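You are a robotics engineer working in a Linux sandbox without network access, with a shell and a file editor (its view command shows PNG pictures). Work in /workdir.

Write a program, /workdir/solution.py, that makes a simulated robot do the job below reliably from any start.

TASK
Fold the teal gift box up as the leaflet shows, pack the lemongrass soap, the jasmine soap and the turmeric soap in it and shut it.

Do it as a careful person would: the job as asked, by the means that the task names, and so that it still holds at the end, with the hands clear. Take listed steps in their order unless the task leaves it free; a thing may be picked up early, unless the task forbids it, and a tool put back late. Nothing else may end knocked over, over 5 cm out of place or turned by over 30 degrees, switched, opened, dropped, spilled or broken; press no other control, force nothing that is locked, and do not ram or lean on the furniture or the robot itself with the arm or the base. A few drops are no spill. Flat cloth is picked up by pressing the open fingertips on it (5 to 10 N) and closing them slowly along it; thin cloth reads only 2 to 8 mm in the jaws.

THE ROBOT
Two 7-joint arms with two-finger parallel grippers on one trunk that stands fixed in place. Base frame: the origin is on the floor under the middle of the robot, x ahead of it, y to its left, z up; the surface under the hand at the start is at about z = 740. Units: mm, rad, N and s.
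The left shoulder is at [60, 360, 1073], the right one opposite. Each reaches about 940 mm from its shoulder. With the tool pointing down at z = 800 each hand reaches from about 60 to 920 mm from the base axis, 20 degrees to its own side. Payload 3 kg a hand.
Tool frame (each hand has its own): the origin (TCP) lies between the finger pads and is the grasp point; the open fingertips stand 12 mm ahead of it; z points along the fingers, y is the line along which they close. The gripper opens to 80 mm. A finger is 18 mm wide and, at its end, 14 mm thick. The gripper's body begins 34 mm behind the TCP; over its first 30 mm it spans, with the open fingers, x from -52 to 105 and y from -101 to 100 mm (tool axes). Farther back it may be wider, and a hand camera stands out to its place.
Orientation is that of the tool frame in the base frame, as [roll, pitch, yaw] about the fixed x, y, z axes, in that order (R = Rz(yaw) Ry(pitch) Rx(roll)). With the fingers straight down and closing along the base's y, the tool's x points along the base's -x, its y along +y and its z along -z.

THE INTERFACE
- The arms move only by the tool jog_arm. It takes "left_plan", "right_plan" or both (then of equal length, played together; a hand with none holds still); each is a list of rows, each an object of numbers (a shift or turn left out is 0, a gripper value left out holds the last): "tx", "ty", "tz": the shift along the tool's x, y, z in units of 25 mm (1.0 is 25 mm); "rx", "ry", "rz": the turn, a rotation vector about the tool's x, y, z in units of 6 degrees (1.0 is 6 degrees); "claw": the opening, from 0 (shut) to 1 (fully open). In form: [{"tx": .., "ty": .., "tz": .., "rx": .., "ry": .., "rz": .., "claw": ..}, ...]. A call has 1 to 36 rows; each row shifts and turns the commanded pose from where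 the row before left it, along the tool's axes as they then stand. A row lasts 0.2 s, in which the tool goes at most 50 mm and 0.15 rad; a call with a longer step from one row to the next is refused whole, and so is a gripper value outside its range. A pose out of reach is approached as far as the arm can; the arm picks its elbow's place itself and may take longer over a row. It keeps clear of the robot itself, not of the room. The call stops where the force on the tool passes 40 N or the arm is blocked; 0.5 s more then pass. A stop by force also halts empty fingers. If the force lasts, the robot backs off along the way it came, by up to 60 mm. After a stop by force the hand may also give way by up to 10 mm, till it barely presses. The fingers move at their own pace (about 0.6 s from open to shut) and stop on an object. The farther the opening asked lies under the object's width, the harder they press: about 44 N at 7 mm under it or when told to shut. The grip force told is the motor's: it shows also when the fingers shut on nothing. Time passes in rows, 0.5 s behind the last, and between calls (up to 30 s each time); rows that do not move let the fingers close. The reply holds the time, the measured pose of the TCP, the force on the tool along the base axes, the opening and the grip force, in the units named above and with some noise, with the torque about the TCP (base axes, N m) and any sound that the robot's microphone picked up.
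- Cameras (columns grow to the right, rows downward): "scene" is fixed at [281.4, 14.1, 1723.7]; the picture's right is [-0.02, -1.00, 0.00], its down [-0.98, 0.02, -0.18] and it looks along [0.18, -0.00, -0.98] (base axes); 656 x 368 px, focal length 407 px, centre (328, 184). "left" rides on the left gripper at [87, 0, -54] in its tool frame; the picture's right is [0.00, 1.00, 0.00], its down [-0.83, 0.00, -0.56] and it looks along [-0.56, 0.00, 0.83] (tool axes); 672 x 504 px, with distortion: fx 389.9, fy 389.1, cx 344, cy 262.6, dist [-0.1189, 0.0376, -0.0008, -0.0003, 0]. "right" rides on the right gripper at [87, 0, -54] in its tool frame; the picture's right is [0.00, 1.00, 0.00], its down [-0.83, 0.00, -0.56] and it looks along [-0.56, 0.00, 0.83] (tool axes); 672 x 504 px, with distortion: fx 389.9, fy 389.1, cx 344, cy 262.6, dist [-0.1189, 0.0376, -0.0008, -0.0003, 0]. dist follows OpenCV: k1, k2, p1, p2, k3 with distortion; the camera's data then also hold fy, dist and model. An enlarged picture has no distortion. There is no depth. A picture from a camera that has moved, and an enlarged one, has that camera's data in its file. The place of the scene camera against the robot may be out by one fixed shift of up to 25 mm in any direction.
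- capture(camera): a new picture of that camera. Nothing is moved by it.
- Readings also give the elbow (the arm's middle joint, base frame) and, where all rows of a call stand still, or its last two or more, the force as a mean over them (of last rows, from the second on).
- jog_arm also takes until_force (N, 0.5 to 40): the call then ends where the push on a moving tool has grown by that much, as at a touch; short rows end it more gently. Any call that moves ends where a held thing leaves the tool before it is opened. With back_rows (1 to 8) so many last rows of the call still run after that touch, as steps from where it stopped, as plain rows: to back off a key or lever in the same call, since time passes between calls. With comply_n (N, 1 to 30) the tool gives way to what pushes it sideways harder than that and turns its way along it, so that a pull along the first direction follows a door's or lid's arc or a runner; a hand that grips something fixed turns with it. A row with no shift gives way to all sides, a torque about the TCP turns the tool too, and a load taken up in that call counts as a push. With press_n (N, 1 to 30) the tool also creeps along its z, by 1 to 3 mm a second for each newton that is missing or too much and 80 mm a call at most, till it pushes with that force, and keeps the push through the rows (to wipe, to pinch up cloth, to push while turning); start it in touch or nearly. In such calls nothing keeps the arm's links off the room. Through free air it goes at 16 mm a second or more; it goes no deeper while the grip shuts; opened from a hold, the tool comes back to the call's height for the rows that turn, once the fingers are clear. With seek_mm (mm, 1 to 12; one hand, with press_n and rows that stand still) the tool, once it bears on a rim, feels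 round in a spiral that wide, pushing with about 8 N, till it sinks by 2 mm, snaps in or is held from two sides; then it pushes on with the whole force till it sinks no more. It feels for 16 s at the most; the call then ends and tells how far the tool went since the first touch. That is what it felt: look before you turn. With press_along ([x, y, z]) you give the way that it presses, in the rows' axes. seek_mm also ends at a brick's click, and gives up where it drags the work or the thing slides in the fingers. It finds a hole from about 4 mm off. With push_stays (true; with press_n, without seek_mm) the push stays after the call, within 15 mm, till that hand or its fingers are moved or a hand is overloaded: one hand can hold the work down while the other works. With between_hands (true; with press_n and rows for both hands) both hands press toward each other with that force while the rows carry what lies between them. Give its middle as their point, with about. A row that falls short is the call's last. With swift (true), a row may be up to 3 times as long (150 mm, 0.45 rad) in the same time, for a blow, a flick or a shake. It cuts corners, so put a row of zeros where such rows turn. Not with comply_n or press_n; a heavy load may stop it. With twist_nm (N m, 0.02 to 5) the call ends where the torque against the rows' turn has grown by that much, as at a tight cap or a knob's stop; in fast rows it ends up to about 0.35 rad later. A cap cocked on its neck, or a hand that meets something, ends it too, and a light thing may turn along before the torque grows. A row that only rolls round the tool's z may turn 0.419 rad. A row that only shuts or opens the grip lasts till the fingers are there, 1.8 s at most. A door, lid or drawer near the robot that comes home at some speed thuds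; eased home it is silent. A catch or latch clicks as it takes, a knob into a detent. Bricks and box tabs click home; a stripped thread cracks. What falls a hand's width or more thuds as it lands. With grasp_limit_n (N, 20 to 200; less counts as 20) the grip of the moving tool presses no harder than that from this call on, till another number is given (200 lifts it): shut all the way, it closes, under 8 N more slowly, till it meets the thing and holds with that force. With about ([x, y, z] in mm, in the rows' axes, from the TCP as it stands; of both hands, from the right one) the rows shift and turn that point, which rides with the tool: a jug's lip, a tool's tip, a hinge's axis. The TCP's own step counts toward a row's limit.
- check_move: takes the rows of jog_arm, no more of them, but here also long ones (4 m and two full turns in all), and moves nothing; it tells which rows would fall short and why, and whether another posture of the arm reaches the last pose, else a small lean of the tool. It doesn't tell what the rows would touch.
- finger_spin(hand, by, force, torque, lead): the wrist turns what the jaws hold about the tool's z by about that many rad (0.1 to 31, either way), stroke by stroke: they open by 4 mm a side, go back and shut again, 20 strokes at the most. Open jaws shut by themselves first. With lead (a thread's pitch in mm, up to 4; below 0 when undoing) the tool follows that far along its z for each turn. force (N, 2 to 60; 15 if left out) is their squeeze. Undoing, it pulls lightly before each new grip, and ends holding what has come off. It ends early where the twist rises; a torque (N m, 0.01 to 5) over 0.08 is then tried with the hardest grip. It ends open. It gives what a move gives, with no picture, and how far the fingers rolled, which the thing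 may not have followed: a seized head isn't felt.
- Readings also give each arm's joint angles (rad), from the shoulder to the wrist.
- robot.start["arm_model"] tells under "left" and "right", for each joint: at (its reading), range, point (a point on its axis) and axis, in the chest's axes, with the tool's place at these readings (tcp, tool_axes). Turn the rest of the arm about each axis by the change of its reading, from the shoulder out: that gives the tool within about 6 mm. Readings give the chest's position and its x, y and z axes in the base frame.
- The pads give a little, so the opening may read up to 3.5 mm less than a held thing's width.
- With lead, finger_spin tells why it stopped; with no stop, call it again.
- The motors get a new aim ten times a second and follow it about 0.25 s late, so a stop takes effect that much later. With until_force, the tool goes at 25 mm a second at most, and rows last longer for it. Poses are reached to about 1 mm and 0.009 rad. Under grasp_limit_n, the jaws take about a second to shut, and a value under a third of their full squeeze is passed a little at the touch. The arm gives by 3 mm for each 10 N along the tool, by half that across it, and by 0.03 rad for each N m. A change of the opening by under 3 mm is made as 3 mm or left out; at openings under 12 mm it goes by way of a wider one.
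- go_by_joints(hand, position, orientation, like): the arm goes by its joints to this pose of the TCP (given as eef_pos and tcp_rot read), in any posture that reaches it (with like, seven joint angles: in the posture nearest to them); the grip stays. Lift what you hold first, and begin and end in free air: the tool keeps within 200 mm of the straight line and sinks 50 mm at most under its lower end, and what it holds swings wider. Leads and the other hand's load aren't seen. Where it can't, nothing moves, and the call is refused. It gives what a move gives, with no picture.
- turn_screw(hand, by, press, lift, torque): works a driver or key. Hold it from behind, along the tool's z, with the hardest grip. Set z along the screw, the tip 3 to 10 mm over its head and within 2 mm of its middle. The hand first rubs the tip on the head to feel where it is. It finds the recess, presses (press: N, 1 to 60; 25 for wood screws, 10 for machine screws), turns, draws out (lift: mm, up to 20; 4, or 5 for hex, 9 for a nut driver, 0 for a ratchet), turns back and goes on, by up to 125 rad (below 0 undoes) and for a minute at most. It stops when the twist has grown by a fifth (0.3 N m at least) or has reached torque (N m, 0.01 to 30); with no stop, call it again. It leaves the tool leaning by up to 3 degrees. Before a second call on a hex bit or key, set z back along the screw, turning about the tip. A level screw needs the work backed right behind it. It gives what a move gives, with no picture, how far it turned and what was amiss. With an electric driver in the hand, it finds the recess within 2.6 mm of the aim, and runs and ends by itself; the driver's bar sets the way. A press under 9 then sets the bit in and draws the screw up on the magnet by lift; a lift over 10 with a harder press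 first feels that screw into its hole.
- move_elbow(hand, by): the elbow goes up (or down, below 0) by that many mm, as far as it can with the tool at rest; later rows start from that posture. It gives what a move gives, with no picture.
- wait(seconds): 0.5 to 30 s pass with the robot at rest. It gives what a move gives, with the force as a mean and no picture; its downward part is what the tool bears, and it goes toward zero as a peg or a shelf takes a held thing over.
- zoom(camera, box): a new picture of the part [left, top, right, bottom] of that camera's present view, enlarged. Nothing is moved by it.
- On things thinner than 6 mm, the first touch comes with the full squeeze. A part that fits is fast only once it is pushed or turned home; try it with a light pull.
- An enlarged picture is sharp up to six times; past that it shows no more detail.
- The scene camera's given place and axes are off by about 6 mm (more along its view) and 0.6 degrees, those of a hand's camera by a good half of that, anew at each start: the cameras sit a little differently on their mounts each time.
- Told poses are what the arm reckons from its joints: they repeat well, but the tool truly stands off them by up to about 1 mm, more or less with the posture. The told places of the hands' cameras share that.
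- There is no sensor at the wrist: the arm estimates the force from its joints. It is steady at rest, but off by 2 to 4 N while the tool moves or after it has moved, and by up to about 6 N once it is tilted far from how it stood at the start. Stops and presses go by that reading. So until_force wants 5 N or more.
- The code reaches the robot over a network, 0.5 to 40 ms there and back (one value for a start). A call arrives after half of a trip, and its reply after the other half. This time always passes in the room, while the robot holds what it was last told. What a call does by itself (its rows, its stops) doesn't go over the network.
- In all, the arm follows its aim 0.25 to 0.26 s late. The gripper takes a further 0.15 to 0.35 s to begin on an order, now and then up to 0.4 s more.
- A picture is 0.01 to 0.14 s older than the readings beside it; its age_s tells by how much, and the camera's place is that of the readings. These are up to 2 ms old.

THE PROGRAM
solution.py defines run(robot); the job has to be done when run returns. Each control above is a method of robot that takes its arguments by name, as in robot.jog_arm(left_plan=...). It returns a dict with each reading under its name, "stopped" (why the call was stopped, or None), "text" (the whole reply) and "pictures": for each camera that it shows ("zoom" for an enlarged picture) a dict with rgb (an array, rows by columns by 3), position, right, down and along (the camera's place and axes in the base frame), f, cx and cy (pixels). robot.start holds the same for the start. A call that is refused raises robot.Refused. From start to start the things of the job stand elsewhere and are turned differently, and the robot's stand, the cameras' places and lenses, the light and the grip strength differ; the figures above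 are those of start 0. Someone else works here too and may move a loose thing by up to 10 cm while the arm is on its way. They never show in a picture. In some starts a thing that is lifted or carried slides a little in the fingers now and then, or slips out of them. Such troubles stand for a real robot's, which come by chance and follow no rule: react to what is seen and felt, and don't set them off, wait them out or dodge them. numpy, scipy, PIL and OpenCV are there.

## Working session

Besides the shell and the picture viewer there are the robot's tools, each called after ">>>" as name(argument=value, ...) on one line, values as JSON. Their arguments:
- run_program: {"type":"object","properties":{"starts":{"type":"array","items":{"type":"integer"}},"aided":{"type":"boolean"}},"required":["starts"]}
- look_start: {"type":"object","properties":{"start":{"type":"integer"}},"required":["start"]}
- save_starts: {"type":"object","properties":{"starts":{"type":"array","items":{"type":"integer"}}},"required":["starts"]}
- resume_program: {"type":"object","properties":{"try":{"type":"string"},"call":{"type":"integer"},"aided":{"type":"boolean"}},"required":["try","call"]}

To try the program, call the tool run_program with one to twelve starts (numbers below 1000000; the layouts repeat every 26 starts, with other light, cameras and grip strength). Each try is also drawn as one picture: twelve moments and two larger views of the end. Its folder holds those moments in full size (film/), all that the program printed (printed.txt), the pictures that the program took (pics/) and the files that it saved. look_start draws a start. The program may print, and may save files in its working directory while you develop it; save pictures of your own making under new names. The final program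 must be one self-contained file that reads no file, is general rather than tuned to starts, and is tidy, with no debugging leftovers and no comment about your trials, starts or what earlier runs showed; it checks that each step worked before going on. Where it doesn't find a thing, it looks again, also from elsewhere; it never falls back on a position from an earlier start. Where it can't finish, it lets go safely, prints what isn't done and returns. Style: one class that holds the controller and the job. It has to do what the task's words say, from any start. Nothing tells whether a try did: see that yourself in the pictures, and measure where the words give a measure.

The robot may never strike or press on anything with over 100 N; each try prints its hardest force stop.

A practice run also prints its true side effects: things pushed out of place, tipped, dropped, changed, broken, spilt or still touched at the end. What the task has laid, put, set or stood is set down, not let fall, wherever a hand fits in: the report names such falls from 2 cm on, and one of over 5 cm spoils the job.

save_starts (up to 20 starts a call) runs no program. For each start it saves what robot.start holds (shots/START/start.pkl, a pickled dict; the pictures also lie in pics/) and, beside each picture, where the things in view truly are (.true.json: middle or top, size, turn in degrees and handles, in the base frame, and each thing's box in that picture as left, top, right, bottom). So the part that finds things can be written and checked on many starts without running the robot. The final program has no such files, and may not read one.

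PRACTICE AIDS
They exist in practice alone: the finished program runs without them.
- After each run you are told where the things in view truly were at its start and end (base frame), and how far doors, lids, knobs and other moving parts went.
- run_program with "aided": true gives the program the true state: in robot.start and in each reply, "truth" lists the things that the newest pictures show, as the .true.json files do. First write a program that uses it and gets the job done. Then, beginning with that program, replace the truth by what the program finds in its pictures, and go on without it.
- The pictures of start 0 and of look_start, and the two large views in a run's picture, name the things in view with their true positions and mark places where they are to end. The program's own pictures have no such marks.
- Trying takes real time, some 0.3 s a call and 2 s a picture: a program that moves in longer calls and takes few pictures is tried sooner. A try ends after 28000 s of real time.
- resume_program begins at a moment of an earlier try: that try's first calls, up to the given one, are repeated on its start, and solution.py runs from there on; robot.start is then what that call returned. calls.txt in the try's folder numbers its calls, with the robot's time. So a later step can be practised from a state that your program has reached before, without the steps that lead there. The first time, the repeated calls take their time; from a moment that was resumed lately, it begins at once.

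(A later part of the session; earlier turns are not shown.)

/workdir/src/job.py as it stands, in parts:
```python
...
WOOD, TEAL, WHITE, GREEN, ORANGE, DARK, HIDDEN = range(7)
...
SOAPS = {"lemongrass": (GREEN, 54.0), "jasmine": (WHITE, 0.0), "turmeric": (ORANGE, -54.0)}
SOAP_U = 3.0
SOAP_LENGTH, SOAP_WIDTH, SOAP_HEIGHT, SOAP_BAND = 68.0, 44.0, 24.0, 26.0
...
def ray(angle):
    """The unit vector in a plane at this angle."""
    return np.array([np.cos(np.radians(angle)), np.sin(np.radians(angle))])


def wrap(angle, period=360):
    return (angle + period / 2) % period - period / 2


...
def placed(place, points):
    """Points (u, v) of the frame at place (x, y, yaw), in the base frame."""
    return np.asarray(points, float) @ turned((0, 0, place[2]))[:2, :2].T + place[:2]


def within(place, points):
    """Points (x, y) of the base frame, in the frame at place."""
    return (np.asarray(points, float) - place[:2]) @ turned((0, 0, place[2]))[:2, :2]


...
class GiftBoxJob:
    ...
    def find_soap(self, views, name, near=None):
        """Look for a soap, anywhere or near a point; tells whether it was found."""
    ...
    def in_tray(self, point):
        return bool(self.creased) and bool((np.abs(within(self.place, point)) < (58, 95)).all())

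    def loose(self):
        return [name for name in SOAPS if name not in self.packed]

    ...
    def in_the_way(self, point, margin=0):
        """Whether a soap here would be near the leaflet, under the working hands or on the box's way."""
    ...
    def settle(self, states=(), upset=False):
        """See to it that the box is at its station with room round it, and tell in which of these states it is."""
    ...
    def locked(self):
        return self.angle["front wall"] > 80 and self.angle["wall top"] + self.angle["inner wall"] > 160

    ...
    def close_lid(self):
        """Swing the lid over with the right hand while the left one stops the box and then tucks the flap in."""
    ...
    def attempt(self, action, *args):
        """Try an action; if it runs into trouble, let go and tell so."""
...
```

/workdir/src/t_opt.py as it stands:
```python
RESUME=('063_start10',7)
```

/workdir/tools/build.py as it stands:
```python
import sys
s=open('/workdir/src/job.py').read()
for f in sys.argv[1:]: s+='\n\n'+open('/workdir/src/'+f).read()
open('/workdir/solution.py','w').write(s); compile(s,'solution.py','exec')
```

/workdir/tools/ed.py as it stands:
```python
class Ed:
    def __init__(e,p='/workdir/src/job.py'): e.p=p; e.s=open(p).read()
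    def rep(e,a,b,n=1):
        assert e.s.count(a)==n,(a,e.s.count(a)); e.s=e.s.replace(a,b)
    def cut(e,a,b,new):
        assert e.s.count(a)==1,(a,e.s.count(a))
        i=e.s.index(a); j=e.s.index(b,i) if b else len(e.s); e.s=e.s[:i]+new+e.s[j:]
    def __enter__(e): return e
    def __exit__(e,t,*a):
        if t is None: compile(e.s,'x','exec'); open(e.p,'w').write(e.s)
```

View /tmp/v.png

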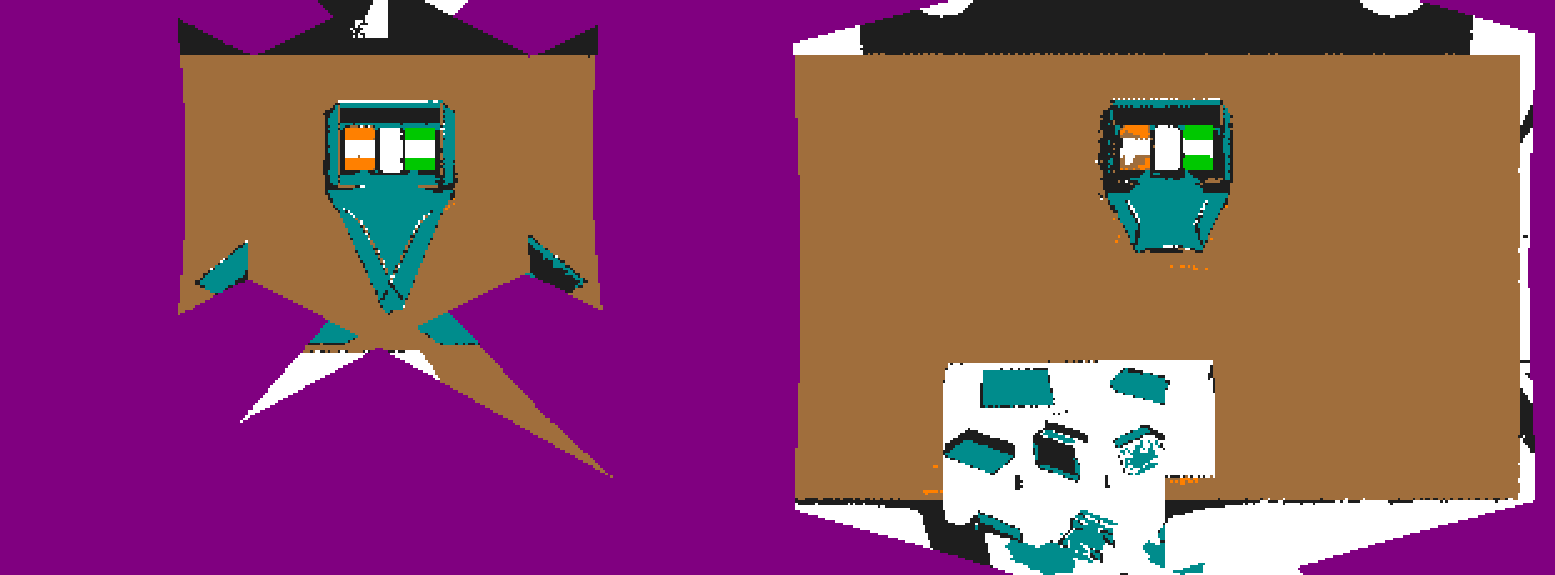

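```bash
cd /workdir && ./py - <<'E'
from ed import Ed
with Ed() as e:
    e.cut("    @staticmethod\n    def soap_ends","    def find_soap(",
'''    @staticmethod
    def soap_ends(place, heights):
        """The corners of the two ends that a soap's paper band leaves bare."""
        end = np.array([(u, v) for u in (SOAP_BAND, SOAP_LENGTH - 1) for v in (1 - SOAP_WIDTH, SOAP_WIDTH - 1)] * 2) / 2
        return [np.column_stack([placed(place, way * end), np.repeat(heights, 4)]) for way in (1, -1)]

''')
    e.cut("        score = cv2.blur(own, (13, 13))","        ys, xs = self.far_edge\n        score",
"""        score = cv2.GaussianBlur(own, (0, 0), 5)
        if colour == WHITE:     # neither the band of another soap nor the leaflet
            score -= cv2.GaussianBlur(np.float32(np.isin(kinds, (GREEN, ORANGE))), (0, 0), 5) + 1.5 * cv2.blur(own, (37, 37))
""")
    e.rep("score.max() < 0.2:","score.max() < 0.15:")
    e.rep("seeds = [(*(middle + shift * ray(yaw)), yaw) for yaw in range(0, 180, 15) for shift in (-24, -12, 0, 12, 24)]",
          "seeds = [(*placed((*middle, yaw), (u, v)), yaw) for yaw in range(0, 180, 15) for u in range(-24, 25, 12) for v in (-9, 0, 9)]")
    e.cut("        share = 0.82 if calibrate","            self.mount = before",
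"""        share, groups = 0.82 if calibrate else 0.55, (lengthwise, ~lengthwise)
        if close.sum() < 40 or any(group.sum() > 30 and close[group].mean() < share for group in groups):
""")
E
time ./py tools/soaptest.py
```

```text
close 20 median [0.5 0.6 0.4] p90 [1.3 1.8 1. ] share [0.47 0.6  0.7 ]
over 87 median [0.5 0.4 0.7] p90 [2.  1.2 1.5] share [0.41 0.53 0.67]
tray 25 median [0.8 0.9 0.5] p90 [4.1 1.7 1.2] share [0.47 0.58 0.77]
standby 3 median [99. 99. 99.] p90 [99. 99. 99.] share [0.62 0.62 0.62]
062_start25 [28, 29, 31, 32] turmeric True [-0.3  1.6  4. ] 12.0 0.63
064_start10 [394, 395] jasmine False [99. 99. 99.] 12.0 0.19
064_start10 [435, 436] jasmine False [99. 99. 99.] 12.0 -0.18
064_start10 [495, 496] jasmine True [-1.7  4.7  8.5] 12.0 0.62
064_start10 [550] turmeric True [ 5.1  1.3 -1.1] 15.0 0.47
064_start10 [564, 565, 567, 568] turmeric False [99. 99. 99.] 15.0 0.23
064_start10 [595, 596, 598, 599] turmeric False [99. 99. 99.] 15.0 0.25
real	0m42.913s
user	1m9.745s
sys	0m0.717s
```

```bash
cd /workdir && ./py - <<'E'
from ed import Ed
with Ed() as e:
    e.cut("    def pack(self, name):","    def close_lid(self):",
'''    def lies_packed(self, views, name):
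        spot = SOAP_U, SOAPS[name][1]
        if not self.find_soap(views, name, placed(self.place, spot)):
            return False
        u, v = within(self.place, self.soaps[name][:2]) - spot
        return abs(u) < 12 and abs(v) < 7 and abs(wrap(self.soaps[name][2] - self.place[2], 180)) < 10

    def pack(self, name):
        """Lay a soap at its place in the box, and see to it that those before it are still at theirs."""
        due = [*self.packed, name]
        for _ in range(7):
            self.attempt(self.place_soap, self.loose()[0])
            views = self.settle()
            self.packed = [soap for soap in due if self.lies_packed(views, soap)]
            if self.packed == due:
                return
            self.settle(upset=True)
        raise RuntimeError(f"the {self.loose()[0]} soap does not get into the box")

''')
    e.rep("        self.soaps[name] = np.array([*placed(self.place, (SOAP_U, v)), self.place[2]])\n","")
    e.rep("                if self.in_the_way(self.soaps[name][:2]):","                if self.in_the_way(self.soaps[name][:2]) and not self.in_tray(self.soaps[name][:2]):")
    e.rep("return bool(self.creased) and bool((np.abs(within(self.place, point)) < (58, 95)).all())","return self.locked() and bool((np.abs(within(self.place, point)) < (58, 95)).all())")
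    e.rep("azimuth + turn, pace=5, claw=opening","azimuth + turn, pace=3, claw=opening")
E
echo "RESUME=('064_start10',14)" > src/t_opt.py; ./py tools/build.py t_log.py t_opt.py
```

```text
(no output)
```

>>> resume_program(try="064_start10", call=518, aided=true)

```text
start 10: the program ran to its end; ended at 1564 s after 220 calls; force stops 0; side effects: jasmine soap was let fall 2 cm into its place; picture: runs/065_start10/film.png
truly, at the start (base frame, mm): teal gift box middle [419.0, -248.0, 741.0], turned 10.0 degrees; teal gift box inside top [419.0, -247.0, 743.0], turned 10.0 degrees; jasmine soap middle [622.0, 115.0, 752.0], turned 132.0 degrees; turmeric soap middle [404.0, -482.0, 752.0], turned 111.0 degrees; teal gift box front wall middle [434.0, -328.0, 741.0], turned to -0.0 degrees (shut 90.0, open 0.0); teal gift box wall top middle [438.0, -351.0, 741.0], turned to -0.0 degrees (shut 90.0, open 0.0); teal gift box inner wall middle [442.0, -373.0, 741.0], turned to 0.0 degrees (shut 90.0, open 0.0); teal gift box right front ear middle [548.0, -308.0, 741.0], turned to 0.0 degrees (shut 90.0, open 0.0); teal gift box left front ear middle [320.0, -350.0, 741.0], turned to 0.0 degrees (shut 90.0, open 0.0); teal gift box right side middle [533.0, -227.0, 741.0], turned to 0.0 degrees (shut 90.0, open 0.0); teal gift box left side middle [305.0, -269.0, 741.0], turned to 0.0 degrees (shut 90.0, open 0.0); teal gift box right lid wing middle [495.0, -72.0, 741.0], turned to 0.0 degrees (shut 90.0, open 0.0); teal gift box back wall middle [404.0, -168.0, 741.0], turned to -0.0 degrees (shut 90.0, open 0.0); teal gift box right back ear middle [519.0, -148.0, 741.0], turned to 0.0 degrees (shut 90.0, open 0.0); teal gift box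 left back ear middle [291.0, -190.0, 741.0], turned to 0.0 degrees (shut 90.0, open 0.0); teal gift box lid flap middle [378.0, -23.0, 741.0], turned to 0.0 degrees (shut 90.0, open 0.0)
truly, at the end (base frame, mm): teal gift box middle [351.0, 0.0, 741.0], turned -90.0 degrees; lemongrass soap middle [354.0, 53.0, 755.0], turned -90.0 degrees; teal gift box inside top [353.0, 0.0, 743.0], turned -90.0 degrees; jasmine soap middle [335.0, -2.0, 755.0], turned 90.0 degrees; turmeric soap middle [404.0, -482.0, 752.0], turned 111.0 degrees; teal gift box left lid wing middle [477.0, 91.0, 818.0], turned to 94.5 degrees (shut 90.0, open 0.0); teal gift box right lid wing middle [477.0, -92.0, 818.0], turned to 90.2 degrees (shut 90.0, open 0.0); teal gift box left side middle [351.0, 97.0, 761.0], turned to 89.6 degrees (shut 90.0, open 0.0); teal gift box right side middle [352.0, -96.0, 761.0], turned to 89.7 degrees (shut 90.0, open 0.0); teal gift box left back ear middle [411.0, 75.0, 761.0], turned to 85.4 degrees (shut 90.0, open 0.0); teal gift box right back ear middle [411.0, -74.0, 761.0], turned to 85.6 degrees (shut 90.0, open 0.0); teal gift box lid flap middle [525.0, 0.0, 858.0], turned to 52.9 degrees (shut 90.0, open 0.0); teal gift box lid middle [484.0, 0.0, 805.0], turned to -0.1 degrees (shut 90.0, open 0.0); teal gift box wall top middle [293.0, 0.0, 781.0], turned to 86.8 degrees (shut 90.0, open 0.0); teal gift box back wall middle [428.0, 0.0, 755.0], turned to 42.0 degrees (shut 90.0, open 0.0); teal gift box inner wall middle [297.0, 0.0, 762.0], turned to 92.2 degrees (shut 90.0, open 0.0)
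truly, parts that move: teal gift box front wall turns from 90 (shut) to 0 (open) degrees: -0 at the start, -0 to 90.6 on the way, 89.2 at the end; teal gift box wall top turns from 90 (shut) to 0 (open) degrees: -0 at the start, -0 to 98.1 on the way, 86.8 at the end; teal gift box inner wall turns from 90 (shut) to 0 (open) degrees: 0 at the start, 0 to 109.3 on the way, 92.2 at the end; teal gift box right front ear turns from 90 (shut) to 0 (open) degrees: 0 at the start, 0 to 90 on the way, 89.5 at the end; teal gift box left front ear turns from 90 (shut) to 0 (open) degrees: 0 at the start, 0 to 89.8 on the way, 89.5 at the end; teal gift box right side turns from 90 (shut) to 0 (open) degrees: 0 at the start, 0 to 90.1 on the way, 89.7 at the end; teal gift box left side turns from 90 (shut) to 0 (open) degrees: 0 at the start, 0 to 90.1 on the way, 89.6 at the end; teal gift box right lid wing turns from 90 (shut) to 0 (open) degrees: 0 at the start, 0 to 160.6 on the way, 90.2 at the end
Trying again: the box has moved
Trying again: a pose is out of reach
Trying again: a pose is out of reach
Trying again: a pose is out of reach
Trying again: a pose is out of reach
Trying again: a pose is out of reach
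Trying again: a pose is out of reach
Giving up: the jasmine soap does not get into the box. Not done: pack the turmeric soap; shut the lid
737 calls FW89 WT87 IW92 RFE90 LFE90 RS90 LS90 RW90 BW42 RBE86 LBE85 FL53 LID-0 LW94
```

```bash
cd /workdir && head -70 runs/065_start10/log.txt | cut -c1-330
```

```text
=== 14 pack the turmeric soap (call 518)
519 1127s approach:222<stand_by:282 L[32.0 209.8 180.6]a90 F[-1 -2 2] w80/0 s54y605 err[-32.4 2.7 -5.5] FW89 WT87 IW92 RFE90 LFE90 RS90 LS90 RW90 BW43 RBE86 LBE85 FL52 LW94
520 1128s approach:222<stand_by:282 R[28.3 -209.4 180.6]a-90 F[-1 -1 1] w80/0 s54y601 err[-32.3 2.6 -5.4] 
521 1132s set_elbow:270<grasp:719 L[32.2 209.4 180.5]a90 F[-1 -1 -0] w80/0 s54y605 R[28.3 -210.4 179.7]a-90 F[-0 -1 0] w80/0 s-0y370 err[-32.3 2.6 -5.4] 
522 1135s approach:222<grasp:720 R[47.6 -485.8 129.6]a-71 F[-1 -0 0] w80/0 s5y399 err[-32.3 2.8 -5.5] 
523 1136s approach:227<grasp:720 R[48.0 -485.4 99.9]a-71 F[-1 -2 1] w80/0 s1y392 err[-32.3 2.8 -5.5] 
   soap turmeric [524] True [404.1 -482.0 21.2] err[0.1 0.0 0.2] z12
525 1138s grasp:731<place_soap:1068 R[46.4 -484.2 37.4]a-69 F[-1 -1 1] w80/0 s-4y373 err[-32.3 2.8 -5.5] 
526 1140s grasp:732<place_soap:1068 R[46.1 -484.2 12.7]a-69 F[0 -1 1] w80/0 s-3y381 err[-32.3 2.8 -5.5] 
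527 1142s grasp:733<place_soap:1068 R[45.9 -484.4 12.3]a-69 F[0 -1 1] w68/21 s-3y382 err[-32.3 2.8 -5.5] 
528 1146s carry:740<place_soap:1078 R[2.3 -170.4 60.1]a-89 F[-0 -1 -1] w68/20 s-3y282 err[-32.3 2.8 -5.5] 
   fit [529, 530] False [(53, 78), (7, 160)] [353.6 2.2 0.5] err[-32.3 2.8 -5.5] WT74/87 RW94/90 BW44/42
531 1150s let_go:301<pack:1094 R[45.9 -484.0 62.0]a-69 F[0 -0 -0] w68/21 s-5y361 err[-32.3 2.8 -5.5] 
532 1154s lower:745<let_go:302 R[46.2 -484.2 13.6]a-69 F[-1 -1 1] w68/21 s-6y360 err[-32.3 2.8 -5.5] 
533 1156s let_go:309<pack:1094 L[31.9 209.8 200.1]a90 F[-1 -1 -1] w80/0 s55y609 err[-32.3 2.8 -5.5] 
534 1161s let_go:309<pack:1094 R[45.8 -484.6 180.7]a-69 F[0 -2 0] w80/0 s17y439 err[-32.3 2.8 -5.5] 
   LET GO
535 1162s approach:222<stand_by:282 L[30.8 129.3 179.2]a90 F[-1 -0 2] w80/0 s48y545 err[-32.3 2.8 -5.5] 
536 1165s approach:222<stand_by:282 R[29.9 -130.1 181.2]a-90 F[-1 -1 0] w80/0 s2y359 err[-32.4 2.7 -5.5] 
537 1170s set_elbow:270<stand_by:283 L[30.6 129.6 179.5]a90 F[-0 -0 2] w80/0 s48y545 R[28.5 -129.9 180.1]a-90 F[-0 -2 0] w80/0 s49y545 err[-32.4 2.7 -5.5] 
   fit [538, 539] False [(100, 288), (10, 241)] [353.6 2.2 0.5] err[-32.4 2.7 -5.5] WT74/87 RW94/90 BW44/42
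   fit [538, 539] True [(188, 210), (185, 195)] [386.7 2.5 6.2] err[0.6 -0.4 0.1] WT74/87 RW93/90 BW43/42
540 1173s stand_back:287<overview:555 L[10.1 129.4 249.4]a90 F[-2 0 0] w80/0 s52y563 R[-17.0 -129.0 249.8]a-90 F[-1 -1 -0] w80/0 s52y562 err[0.6 -0.6 0.2] 
541 1178s set_elbow:270<stand_back:290 L[11.0 129.4 250.1]a90 F[-2 0 -1] w80/0 s-0y380 R[-17.0 -128.9 249.9]a-90 F[-1 -0 0] w80/0 s52y561 err[0.6 -0.6 0.2] 
542 1182s set_elbow:270<stand_back:290 L[11.1 129.3 250.3]a90 F[-1 1 -2] w80/0 s-0y380 R[-16.6 -129.6 250.1]a-90 F[-1 -1 1] w80/0 s-0y379 err[0.6 -0.6 0.2] 
543 1185s stand_back:291<overview:555 L[202.9 358.5 399.4]a90 F[0 -1 0] w80/0 s4y376 R[120.3 -397.8 400.3]a-90 F[-1 -0 -1] w80/0 s4y377 err[0.6 -0.6 0.2] 
546 1187s stand_back:291<overview:555 L[183.0 178.3 399.9]a90 F[-1 -0 -0] w80/0 s0y338 R[140.1 -218.4 399.9]a-90 F[-1 -1 -0] w80/0 s0y338 err[0.7 -0.5 0.3] 
   fit [544, 545, 547, 548] True [(233, 244), (228, 235)] [386.5 1.9 6.2] err[0.5 -1.1 0.3] RS93/90 WT74/87 RW93/90 BW42/42
   soap turmeric [544, 545, 547, 548] True [405.5 -482.9 19.3] err[1.5 -0.9 -1.7] z12
549 1190s approach:222<drag_box:843 R[-57.9 -0.1 169.8]a-84 F[-0 -2 0] w26/0 s-1y305 err[0.4 -1.0 0.3] 
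550 1192s approach:227<drag_box:843 R[-57.3 0.7 89.7]a-84 F[-0 -1 1] w26/0 s2y261 err[0.4 -1.0 0.3] 
   fit [551, 552] True [(64, 66), (108, 111)] [386.7 2.5 6.0] err[0.7 -0.4 0.0] WT74/87 RW95/90 BW42/42
553 1196s drag_box:845<arrange:857 R[-57.7 0.4 28.5]a-84 F[-2 -1 2] w9/21 s2y221 err[-0.8 -0.6 -0.2] 
554 1199s drag_box:846<arrange:857 R[-93.5 6.9 89.8]a-90 F[-1 -0 0] w26/0 s1y262 err[35.3 2.2 5.8] 
555 1201s stand_back:287<overview:555 L[198.7 199.7 399.7]a90 F[-0 -1 0] w80/0 s0y339 R[-58.2 0.1 250.5]a-90 F[-1 -0 0] w26/0 s-3y354 err[-0.4 -0.3 -0.3] 
556 1204s stand_back:291<overview:555 L[198.5 199.7 399.9]a90 F[0 -1 -0] w80/0 s0y339 R[198.5 -200.1 400.4]a-90 F[-1 0 0] w80/0 s1y340 err[-0.3 -0.3 -0.3] 
   fit [557, 558] True [(87, 102), (126, 131)] [353.4 -0.6 0.3] err[2.0 -1.0 -0.0] WT74/87 LW91/94 RW96/90 BW42/42
559 1206s approach:222<stand_by:282 L[30.8 129.7 179.6]a90 F[0 -0 0] w80/0 s-1y349 err[2.1 -0.8 0.2] 
560 1211s set_elbow:270<stand_by:283 L[30.6 129.8 180.1]a90 F[-1 0 -1] w80/0 s49y546 R[194.9 -200.3 400.2]a-90 F[-1 0 -1] w80/0 s1y340 err[2.1 -0.8 0.2] 
561 1213s approach:222<stand_by:282 R[28.9 -130.2 180.1]a-90 F[-0 -1 1] w80/0 s1y355 err[2.0 -0.8 0.1] 
562 1217s set_elbow:270<stand_by:283 L[30.6 129.6 180.1]a90 F[-0 0 0] w80/0 s49y546 R[29.1 -130.3 180.1]a-90 F[-0 -1 1] w80/0 s49y547 err[2.0 -0.8 0.1] 
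   fit [563, 564] True [(180, 213), (204, 210)] [351.9 -0.5 0.3] err[0.5 -0.7 0.1] WT74/87 LW92/94 RW95/90 BW42/42
   soap lemongrass [563, 564] True [354.2 52.9 0.1] err[0.2 -0.1 0.1] z15
   soap jasmine [563, 564] True [335.4 -2.2 0.1] err[0.4 -0.2 0.1] z15
   soap turmeric [563, 564] False 
565 1220s stand_back:287<overview:555 L[32.3 129.6 250.2]a90 F[-0 0 -1] w80/0 s52y563 R[30.5 -130.6 249.9]a-90 F[-0 -1 -0] w80/0 s52y564 err[0.5 -0.7 0.1] 
566 1224s set_elbow:270<stand_back:290 L[32.3 129.4 250.7]a90 F[-1 -2 -0] w80/0 s-0y379 R[30.3 -130.4 250.2]a-90 F[-1 -0 0] w80/0 s52y564 err[0.5 -0.7 0.1] 
567 1228s set_elbow:270<stand_back:290 L[32.3 129.3 250.6]a90 F[-0 -2 -1] w80/0 s-0y379 R[30.5 -130.3 250.7]a-90 F[-1 -1 -1] w80/0 s-0y379 err[0.5 -0.7 0.1] 
568 1230s stand_back:291<overview:555 L[200.9 379.7 400.4]a90 F[-1 0 -0] w80/0 s4y376 R[196.8 -381.2 399.6]a-90 F[-1 -1 0] w80/0 s4y375 err[0.9 -0.5 0.3] 
571 1233s stand_back:291<overview:555 L[199.9 198.9 400.3]a90 F[1 1 0] w80/0 s0y338 R[197.0 -200.1 400.1]a-90 F[0 -1 -0] w80/0 s0y338 err[0.9 -0.5 0.3] 
   fit [569, 570, 572, 573] True [(202, 229), (153, 163)] [353.4 -0.0 0.2] err[2.4 -0.0 0.2] RS93/90 WT74/87 LW91/94 RW94/90 BW42/42
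   soap jasmine [569, 570, 572, 573] True [176.5 -530.1 76.3] err[-158.5 -528.1 76.3] z15
   soap turmeric [569, 570, 572, 573] True [406.0 -482.2 19.7] err[2.0 -0.2 -1.3] z12
574 1236s approach:222<stand_by:282 L[31.4 129.6 180.2]a90 F[-1 1 1] w80/0 s-1y349 err[2.1 -0.2 0.1] 
575 1240s set_elbow:270<stand_by:283 L[31.1 129.8 180.3]a90 F[-1 -0 0] w80/0 s49y546 R[196.2 -199.9 400.3]a-90 F[0 -0 -1] w80/0 s0y338 err[2.1 -0.2 0.1] 
576 1242s approach:222<stand_by:282 R[29.6 -130.2 179.4]a-90 F[0 -0 1] w80/0 s-1y349 err[2.0 -0.2 -0.1] 
577 1247s set_elbow:270<stand_by:283 L[30.6 129.6 180.1]a90 F[-2 -0 -0] w80/0 s49y545 R[29.7 -129.8 179.7]a-90 F[-1 -1 0] w80/0 s49y545 err[2.0 -0.2 -0.1] 
   fit [578, 579] True [(209, 248), (207, 214)] [351.6 -0.3 0.3] err[0.2 -0.5 0.1] WT73/87 RW94/90 BW42/42
580 1248s approach:222<stand_by:282 L[30.9 209.2 179.6]a90 F[-0 -0 -0] w80/0 s54y603 err[0.2 -0.5 0.1] 
581 1249s approach:222<stand_by:282 R[28.9 -210.3 180.2]a-90 F[-0 -1 -0] w80/0 s54y604 err[0.2 -0.5 0.1] 
582 1254s set_elbow:270<grasp:719 L[30.9 209.7 180.1]a90 F[0 -2 -1] w80/0 s54y603 R[28.5 -210.1 179.9]a-90 F[-0 -1 1] w80/0 s-0y372 err[0.2 -0.5 0.1] 
583 1258s approach:222<grasp:720 R[-44.3 -325.7 162.8]a-62 F[-1 -0 1] w80/0 s-95y69 err[0.2 -0.5 0.1] 
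584 1260s let_go:309<pack:1094 L[30.9 210.0 200.4]a90 F[0 -1 -2] w80/0 s55y607 err[0.2 -0.5 0.1] 
585 1262s let_go:309<pack:1094 R[-44.4 -325.6 182.0]a-62 F[-2 -2 -0] w80/0 s-83y75 err[0.2 -0.5 0.1] 
   LET GO
586 1263s approach:222<stand_by:282 L[30.6 130.1 180.0]a90 F[1 2 1] w80/0 s48y544 err[0.3 -0.4 0.2] 
587 1265s approach:222<stand_by:282 R[29.7 -130.3 180.3]a-90 F[-0 -1 0] w80/0 s-82y79 err[0.2 -0.5 0.1] 
588 1269s set_elbow:270<stand_by:283 L[30.3 129.6 179.9]a90 F[-0 0 -1] w80/0 s48y544 R[29.3 -130.1 179.8]a-90 F[-1 -1 1] w80/0 s49y546 err[0.2 -0.5 0.1] 
   fit [589, 590] True [(197, 235), (215, 220)] [351.7 -0.4 0.3] err[0.4 -0.6 0.1] LBE82/85 WT73/87 RW95/90 BW42/42
   soap lemongrass [589, 590] True [354.2 53.0 0.3] err[0.2 -0.0 0.3] z15
```

View /workdir/runs/065_start10/film.png

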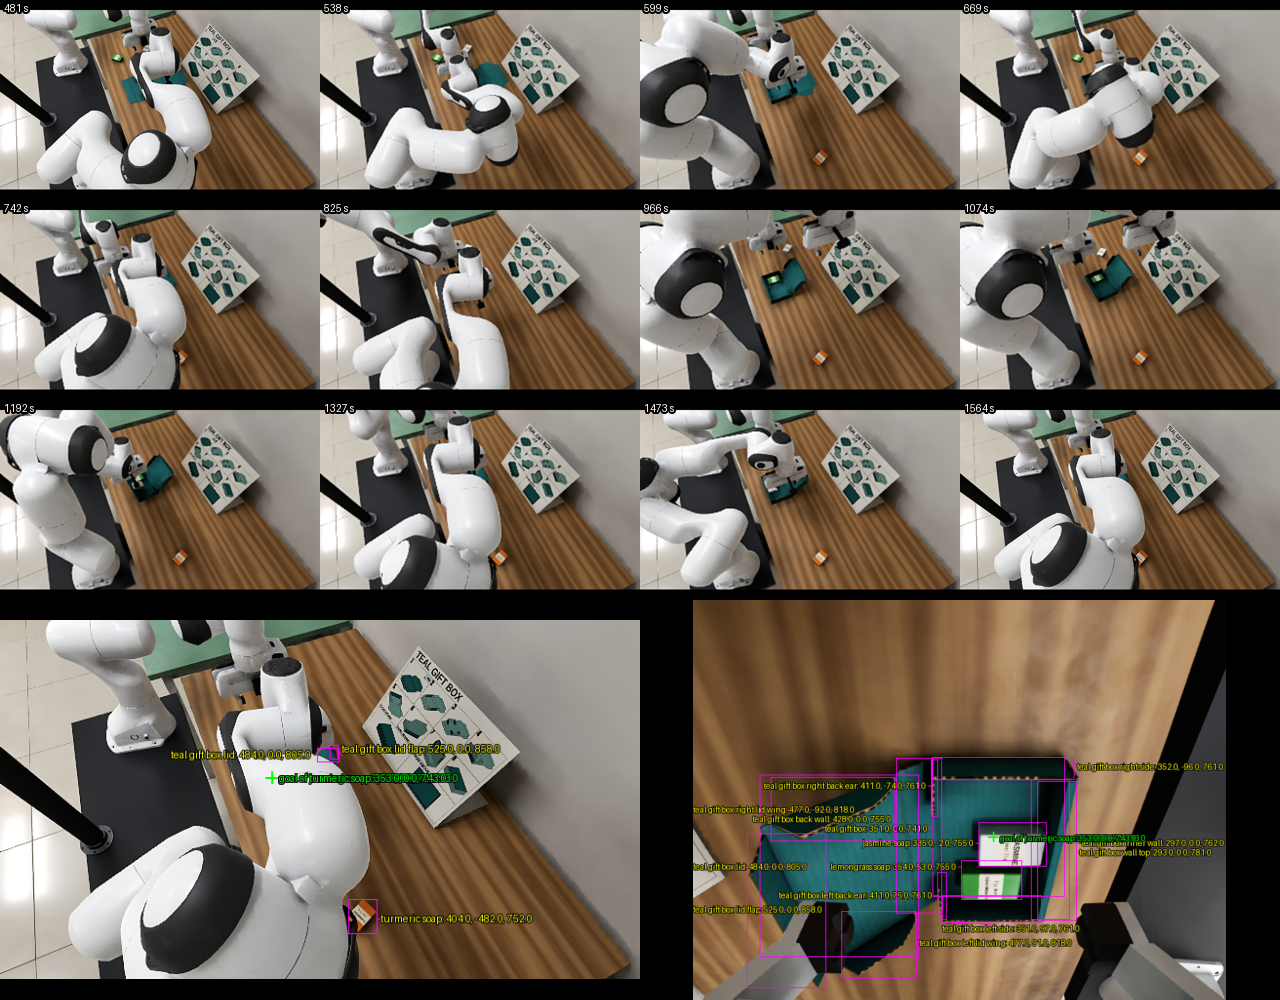

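```bash
cd /workdir && ./py - <<'E'
from ed import Ed
with Ed() as e:
    e.cut("        own = np.float32(kinds == colour)","        if near is not None:",
"""        own = np.float32(kinds == colour)
        score = cv2.GaussianBlur(own * (grid[..., 0] > self.front_edge), (0, 0), 5, borderType=cv2.BORDER_CONSTANT)
        if colour == WHITE:     # neither the band of another soap nor the leaflet or a wall
            score -= cv2.GaussianBlur(np.float32(np.isin(kinds, (GREEN, ORANGE))), (0, 0), 5)
            score -= 1.5 * cv2.blur(own, (37, 37), borderType=cv2.BORDER_REPLICATE)
        score[grid[..., 0] > self.far_edge[1] - 15] = 0
""")
    e.rep("""        spot = SOAP_U, SOAPS[name][1]
        if not self.find_soap(views, name, placed(self.place, spot)):
            return False
        u, v = within(self.place, self.soaps[name][:2]) - spot
        return abs(u) < 12 and abs(v) < 7 and""","""        spot = SOAP_U, SOAPS[name][1]
        if not self.find_soap(views, name, placed(self.place, spot)):
            return False
        u, v = within(self.place, self.soaps[name][:2]) - spot
        return abs(u) < 28 and abs(v) < 7 and""")
E
time ./py tools/soaptest.py; ./py tools/build.py t_log.py t_opt.py; echo "RESUME=('064_start10',12)" > src/t_opt.py;  ./py tools/build.py t_log.py t_opt.py
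```

```text
close 21 median [0.5 0.6 0.3] p90 [1.3 1.8 1. ] share [0.46 0.55 0.69]
over 95 median [0.7 0.4 0.7] p90 [2.  1.2 1.5] share [0.41 0.53 0.67]
tray 74 median [0.5 0.3 0.3] p90 [1.1 1.2 1. ] share [0.47 0.7  0.82]
standby 10 median [99. 99. 99.] p90 [99. 99. 99.] share [0.62 0.62 0.62]
062_start25 [28, 29, 31, 32] turmeric True [-0.3  1.6  4. ] 12.0 0.63
064_start10 [394, 395] jasmine False [99. 99. 99.] 12.0 0.19
064_start10 [435, 436] jasmine False [99. 99. 99.] 12.0 -0.18
064_start10 [495, 496] jasmine True [-1.7  4.7  8.5] 12.0 0.62
064_start10 [550] turmeric True [ 5.1  1.3 -1.1] 15.0 0.47
064_start10 [564, 565, 567, 568] turmeric False [99. 99. 99.] 15.0 0.23
064_start10 [595, 596, 598, 599] turmeric False [99. 99. 99.] 15.0 0.25
065_start10 [563, 564] turmeric False [99. 99. 99.] 12.0 0.89
065_start10 [589, 590] turmeric False [99. 99. 99.] 12.0 0.89
065_start10 [615, 616] turmeric False [99. 99. 99.] 12.0 0.89
065_start10 [641, 642] turmeric False [99. 99. 99.] 12.0 0.89
065_start10 [667, 668] turmeric False [99. 99. 99.] 12.0 0.89
065_start10 [693, 694] turmeric False [99. 99. 99.] 12.0 0.88
065_start10 [719, 720] turmeric False [99. 99. 99.] 12.0 0.89
real	0m49.582s
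user	1m30.143s
sys	0m0.805s
```

```bash
cd /workdir && echo "" > src/t_opt.py;  ./py tools/build.py t_log.py t_opt.py
```

```text
(no output)
```

>>> run_program(starts=[0,5,22], aided=true)

```text
start 0: the program ran to its end; ended at 1083 s after 507 calls; force stops 0; side effects: none; picture: runs/066_start0/film.png
truly, at the start (base frame, mm): teal gift box middle [400.0, 65.0, 741.0], turned -80.0 degrees; lemongrass soap middle [513.0, 276.0, 752.0], turned 161.0 degrees; teal gift box inside top [401.0, 66.0, 743.0], turned -80.0 degrees; jasmine soap middle [374.0, 290.0, 752.0], turned -78.0 degrees; turmeric soap middle [471.0, -196.0, 752.0], turned 174.0 degrees; teal gift box right side middle [419.0, -49.0, 741.0], turned to 0.0 degrees (shut 90.0, open 0.0); teal gift box right front ear middle [338.0, -63.0, 741.0], turned to 0.0 degrees (shut 90.0, open 0.0); teal gift box right back ear middle [498.0, -36.0, 741.0], turned to 0.0 degrees (shut 90.0, open 0.0); teal gift box front wall middle [319.0, 52.0, 741.0], turned to -0.0 degrees (shut 90.0, open 0.0); teal gift box back wall middle [480.0, 79.0, 741.0], turned to -0.0 degrees (shut 90.0, open 0.0); teal gift box wall top middle [297.0, 48.0, 741.0], turned to -0.0 degrees (shut 90.0, open 0.0); teal gift box left lid wing middle [540.0, 197.0, 741.0], turned to 0.0 degrees (shut 90.0, open 0.0); teal gift box inner wall middle [275.0, 44.0, 741.0], turned to 0.0 degrees (shut 90.0, open 0.0); teal gift box right lid wing middle [575.0, -13.0, 741.0], turned to 0.0 degrees (shut 90.0, open 0.0); teal gift box left back ear middle [460.0, 193.0, 741.0], turned to 0.0 degrees (shut 90.0, open 0.0); teal gift box lid middle [555.0, 91.0, 741.0], turned to -0.0 degrees (shut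 90.0, open 0.0)
truly, at the end (base frame, mm): teal gift box middle [367.0, 2.0, 741.0], turned -91.0 degrees; teal gift box inside top [369.0, 2.0, 743.0], turned -91.0 degrees; teal gift box left lid wing middle [373.0, 93.0, 763.0], turned to 94.1 degrees (shut 90.0, open 0.0); teal gift box right lid wing middle [372.0, -90.0, 763.0], turned to 90.2 degrees (shut 90.0, open 0.0); teal gift box left side middle [368.0, 99.0, 761.0], turned to 89.8 degrees (shut 90.0, open 0.0); teal gift box right side middle [366.0, -94.0, 761.0], turned to 89.8 degrees (shut 90.0, open 0.0); teal gift box lid middle [374.0, 2.0, 777.0], turned to 96.4 degrees (shut 90.0, open 0.0); teal gift box wall top middle [309.0, 3.0, 781.0], turned to 87.0 degrees (shut 90.0, open 0.0); teal gift box back wall middle [430.0, 1.0, 761.0], turned to 87.0 degrees (shut 90.0, open 0.0); teal gift box inner wall middle [312.0, 3.0, 762.0], turned to 93.7 degrees (shut 90.0, open 0.0); teal gift box lid flap middle [316.0, 3.0, 759.0], turned to 80.9 degrees (shut 90.0, open 0.0); teal gift box front wall middle [305.0, 3.0, 761.0], turned to 89.3 degrees (shut 90.0, open 0.0); leaflet middle [799.0, 125.0, 873.0], turned -77.0 degrees
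truly, parts that move: teal gift box right side turns from 90 (shut) to 0 (open) degrees: 0 at the start, 0 to 147.7 on the way, 89.8 at the end; teal gift box right front ear turns from 90 (shut) to 0 (open) degrees: 0 at the start, -33.7 to 145.6 on the way, 89.5 at the end; teal gift box right back ear turns from 90 (shut) to 0 (open) degrees: 0 at the start, -33.6 to 145.7 on the way, 89.3 at the end; teal gift box front wall turns from 90 (shut) to 0 (open) degrees: -0 at the start, -0 to 90.7 on the way, 89.3 at the end; teal gift box back wall turns from 90 (shut) to 0 (open) degrees: -0 at the start, -0.2 to 90.7 on the way, 87 at the end; teal gift box wall top turns from 90 (shut) to 0 (open) degrees: -0 at the start, -0 to 98.3 on the way, 87 at the end; teal gift box left lid wing turns from 90 (shut) to 0 (open) degrees: 0 at the start, 0 to 160.6 on the way, 94.1 at the end; teal gift box inner wall turns from 90 (shut) to 0 (open) degrees: 0 at the start, 0 to 109.7 on the way, 93.7 at the end
Trying again: stopped in row 3 (right hand): the arm was blocked (forearm on something outside); the commanded pose is now the measured one
Trying again: a soap has slipped or met something
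Trying again: the box has moved
Trying again: the box has moved
The box is folded, packed and shut.
507 calls RS90 RFE90 RBE89 FW89 BW87 WT87 LW94 IW94 RW90 LBE89 LID96 FL81 LS90 LFE90

start 5: the program ran to its end; ended at 1240 s after 579 calls; force stops 0; side effects: none; picture: runs/066_start5/film.png
truly, at the start (base frame, mm): teal gift box middle [438.0, -41.0, 741.0], turned 103.0 degrees; lemongrass soap middle [280.0, 259.0, 752.0], turned -59.0 degrees; teal gift box inside top [436.0, -41.0, 743.0], turned 103.0 degrees; jasmine soap middle [514.0, 263.0, 752.0], turned -29.0 degrees; turmeric soap middle [488.0, -206.0, 752.0], turned 71.0 degrees; teal gift box left front ear middle [545.0, -135.0, 741.0], turned to 0.0 degrees (shut 90.0, open 0.0); teal gift box left side middle [465.0, -154.0, 741.0], turned to 0.0 degrees (shut 90.0, open 0.0); teal gift box right front ear middle [492.0, 91.0, 741.0], turned to 0.0 degrees (shut 90.0, open 0.0); leaflet middle [777.0, 6.0, 873.0], turned -99.0 degrees; teal gift box left back ear middle [386.0, -172.0, 741.0], turned to 0.0 degrees (shut 90.0, open 0.0); teal gift box right side middle [412.0, 72.0, 741.0], turned to 0.0 degrees (shut 90.0, open 0.0); teal gift box inner wall middle [561.0, -12.0, 741.0], turned to 0.0 degrees (shut 90.0, open 0.0); teal gift box wall top middle [539.0, -17.0, 741.0], turned to -0.0 degrees (shut 90.0, open 0.0); teal gift box front wall middle [517.0, -22.0, 741.0], turned to -0.0 degrees (shut 90.0, open 0.0); teal gift box right back ear middle [333.0, 54.0, 741.0], turned to 0.0 degrees (shut 90.0, open 0.0); teal gift box left lid wing middle [307.0, -181.0, 741.0], turned to 0.0 degrees (shut 90.0, open 0.0)
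truly, at the end (base frame, mm): teal gift box middle [320.0, 0.0, 742.0], turned -90.0 degrees; lemongrass soap middle [280.0, 259.0, 752.0], turned -59.0 degrees; teal gift box inside top [322.0, 0.0, 743.0], turned -90.0 degrees; jasmine soap middle [514.0, 263.0, 752.0], turned -29.0 degrees; turmeric soap middle [491.0, -298.0, 752.0], turned 71.0 degrees; teal gift box left lid wing middle [442.0, 91.0, 820.0], turned to 95.1 degrees (shut 90.0, open 0.0); teal gift box right lid wing middle [443.0, -91.0, 820.0], turned to 90.2 degrees (shut 90.0, open 0.0); teal gift box right side middle [320.0, -97.0, 761.0], turned to 88.7 degrees (shut 90.0, open 0.0); teal gift box left side middle [319.0, 97.0, 761.0], turned to 88.7 degrees (shut 90.0, open 0.0); teal gift box left back ear middle [379.0, 75.0, 761.0], turned to 85.5 degrees (shut 90.0, open 0.0); teal gift box right back ear middle [380.0, -75.0, 761.0], turned to 85.0 degrees (shut 90.0, open 0.0); teal gift box lid flap middle [489.0, 1.0, 862.0], turned to 51.2 degrees (shut 90.0, open 0.0); teal gift box lid middle [450.0, 1.0, 808.0], turned to 0.2 degrees (shut 90.0, open 0.0); teal gift box wall top middle [261.0, -1.0, 781.0], turned to 84.2 degrees (shut 90.0, open 0.0); teal gift box back wall middle [396.0, 0.0, 755.0], turned to 43.9 degrees (shut 90.0, open 0.0); teal gift box inner wall middle [265.0, -1.0, 762.0], turned to 94.7 degrees (shut 90.0, open 0.0)
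truly, parts that move: teal gift box left front ear turns from 90 (shut) to 0 (open) degrees: 0 at the start, -38.4 to 145.2 on the way, 89.5 at the end; teal gift box left side turns from 90 (shut) to 0 (open) degrees: 0 at the start, 0 to 148.8 on the way, 88.7 at the end; teal gift box right front ear turns from 90 (shut) to 0 (open) degrees: 0 at the start, -36.3 to 146 on the way, 89.5 at the end; teal gift box left back ear turns from 90 (shut) to 0 (open) degrees: 0 at the start, -38.4 to 145.7 on the way, 85.5 at the end; teal gift box right side turns from 90 (shut) to 0 (open) degrees: 0 at the start, 0 to 148.3 on the way, 88.7 at the end; teal gift box inner wall turns from 90 (shut) to 0 (open) degrees: 0 at the start, 0 to 108.4 on the way, 94.7 at the end; teal gift box wall top turns from 90 (shut) to 0 (open) degrees: -0 at the start, -0 to 98.2 on the way, 84.2 at the end; teal gift box front wall turns from 90 (shut) to 0 (open) degrees: -0 at the start, -0 to 90.6 on the way, 89.2 at the end
Trying again: a pose is out of reach
Trying again: a pose is out of reach
Trying again: a pose is out of reach
Trying again: a pose is out of reach
Trying again: a pose is out of reach
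Trying again: a pose is out of reach
Trying again: a pose is out of reach
Giving up: the lemongrass soap does not get into the box. Not done: pack the lemongrass soap; pack the jasmine soap; pack the turmeric soap; shut the lid
579 calls LFE90 LS89 RFE90 LBE86 RS89 IW95 WT84 FW89 RBE85 LW95 BW44 LID0 RW90 FL51

start 22: the program ran to its end; ended at 1455 s after 670 calls; force stops 0; side effects: none; picture: runs/066_start22/film.png
truly, at the start (base frame, mm): teal gift box middle [331.0, -62.0, 741.0], turned -89.0 degrees; lemongrass soap middle [368.0, 156.0, 752.0], turned 172.0 degrees; teal gift box inside top [333.0, -62.0, 743.0], turned -89.0 degrees; jasmine soap middle [498.0, 189.0, 752.0], turned -88.0 degrees; turmeric soap middle [258.0, -241.0, 752.0], turned 23.0 degrees; teal gift box right lid wing middle [493.0, -166.0, 741.0], turned to 0.0 degrees (shut 90.0, open 0.0); teal gift box right back ear middle [414.0, -177.0, 741.0], turned to 0.0 degrees (shut 90.0, open 0.0); teal gift box left lid wing middle [489.0, 47.0, 741.0], turned to 0.0 degrees (shut 90.0, open 0.0); teal gift box left back ear middle [410.0, 55.0, 741.0], turned to 0.0 degrees (shut 90.0, open 0.0); teal gift box lid middle [488.0, -60.0, 741.0], turned to -0.0 degrees (shut 90.0, open 0.0); teal gift box right side middle [333.0, -178.0, 741.0], turned to 0.0 degrees (shut 90.0, open 0.0); teal gift box back wall middle [412.0, -61.0, 741.0], turned to -0.0 degrees (shut 90.0, open 0.0); teal gift box lid flap middle [560.0, -58.0, 741.0], turned to 0.0 degrees (shut 90.0, open 0.0); teal gift box left side middle [329.0, 54.0, 741.0], turned to 0.0 degrees (shut 90.0, open 0.0); teal gift box right front ear middle [251.0, -179.0, 741.0], turned to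 0.0 degrees (shut 90.0, open 0.0); leaflet middle [786.0, 66.0, 873.0], turned -90.0 degrees
truly, at the end (base frame, mm): teal gift box middle [349.0, 4.0, 741.0], turned -92.0 degrees; lemongrass soap middle [357.0, 57.0, 755.0], turned 89.0 degrees; teal gift box inside top [351.0, 4.0, 743.0], turned -92.0 degrees; jasmine soap middle [357.0, 4.0, 755.0], turned -92.0 degrees; turmeric soap middle [258.0, -241.0, 752.0], turned 23.0 degrees; teal gift box right lid wing middle [470.0, -91.0, 820.0], turned to 90.4 degrees (shut 90.0, open 0.0); teal gift box left lid wing middle [475.0, 91.0, 819.0], turned to 94.9 degrees (shut 90.0, open 0.0); teal gift box left side middle [352.0, 100.0, 761.0], turned to 89.9 degrees (shut 90.0, open 0.0); teal gift box right side middle [347.0, -93.0, 761.0], turned to 89.8 degrees (shut 90.0, open 0.0); teal gift box right back ear middle [407.0, -72.0, 761.0], turned to 85.6 degrees (shut 90.0, open 0.0); teal gift box left back ear middle [411.0, 76.0, 761.0], turned to 85.7 degrees (shut 90.0, open 0.0); teal gift box lid flap middle [519.0, -1.0, 861.0], turned to 54.2 degrees (shut 90.0, open 0.0); teal gift box lid middle [480.0, 0.0, 807.0], turned to -0.0 degrees (shut 90.0, open 0.0); teal gift box wall top middle [291.0, 5.0, 781.0], turned to 86.2 degrees (shut 90.0, open 0.0); teal gift box back wall middle [425.0, 2.0, 755.0], turned to 43.6 degrees (shut 90.0, open 0.0); teal gift box inner wall middle [295.0, 5.0, 762.0], turned to 92.8 degrees (shut 90.0, open 0.0)
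truly, parts that move: teal gift box right lid wing turns from 90 (shut) to 0 (open) degrees: 0 at the start, 0 to 160.1 on the way, 90.4 at the end; teal gift box right back ear turns from 90 (shut) to 0 (open) degrees: 0 at the start, -38.3 to 144.8 on the way, 85.6 at the end; teal gift box left lid wing turns from 90 (shut) to 0 (open) degrees: 0 at the start, 0 to 159.5 on the way, 94.9 at the end; teal gift box left back ear turns from 90 (shut) to 0 (open) degrees: 0 at the start, -42.6 to 145.4 on the way, 85.7 at the end; teal gift box lid turns from 90 (shut) to 0 (open) degrees: -0 at the start, -0.1 to 8.1 on the way, -0 at the end; teal gift box right side turns from 90 (shut) to 0 (open) degrees: 0 at the start, 0 to 148.8 on the way, 89.8 at the end; teal gift box back wall turns from 90 (shut) to 0 (open) degrees: -0 at the start, -0.1 to 85.9 on the way, 43.6 at the end; teal gift box lid flap turns from 90 (shut) to 0 (open) degrees: 0 at the start, 0 to 100 on the way, 54.2 at the end
Trying again: the box has moved
Trying again: a soap has slipped or met something
Trying again: the box has moved
Trying again: a pose is out of reach
Trying again: a pose is out of reach
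Trying again: a pose is out of reach
Trying again: a pose is out of reach
Trying again: a pose is out of reach
Trying again: a pose is out of reach
Trying again: a pose is out of reach
Giving up: the turmeric soap does not get into the box. Not done: pack the turmeric soap; shut the lid
670 calls RW90 RBE86 LW95 LBE86 LID-0 RS90 BW44 FL54 LS90 RFE90 FW89 WT86 LFE90 IW93
```

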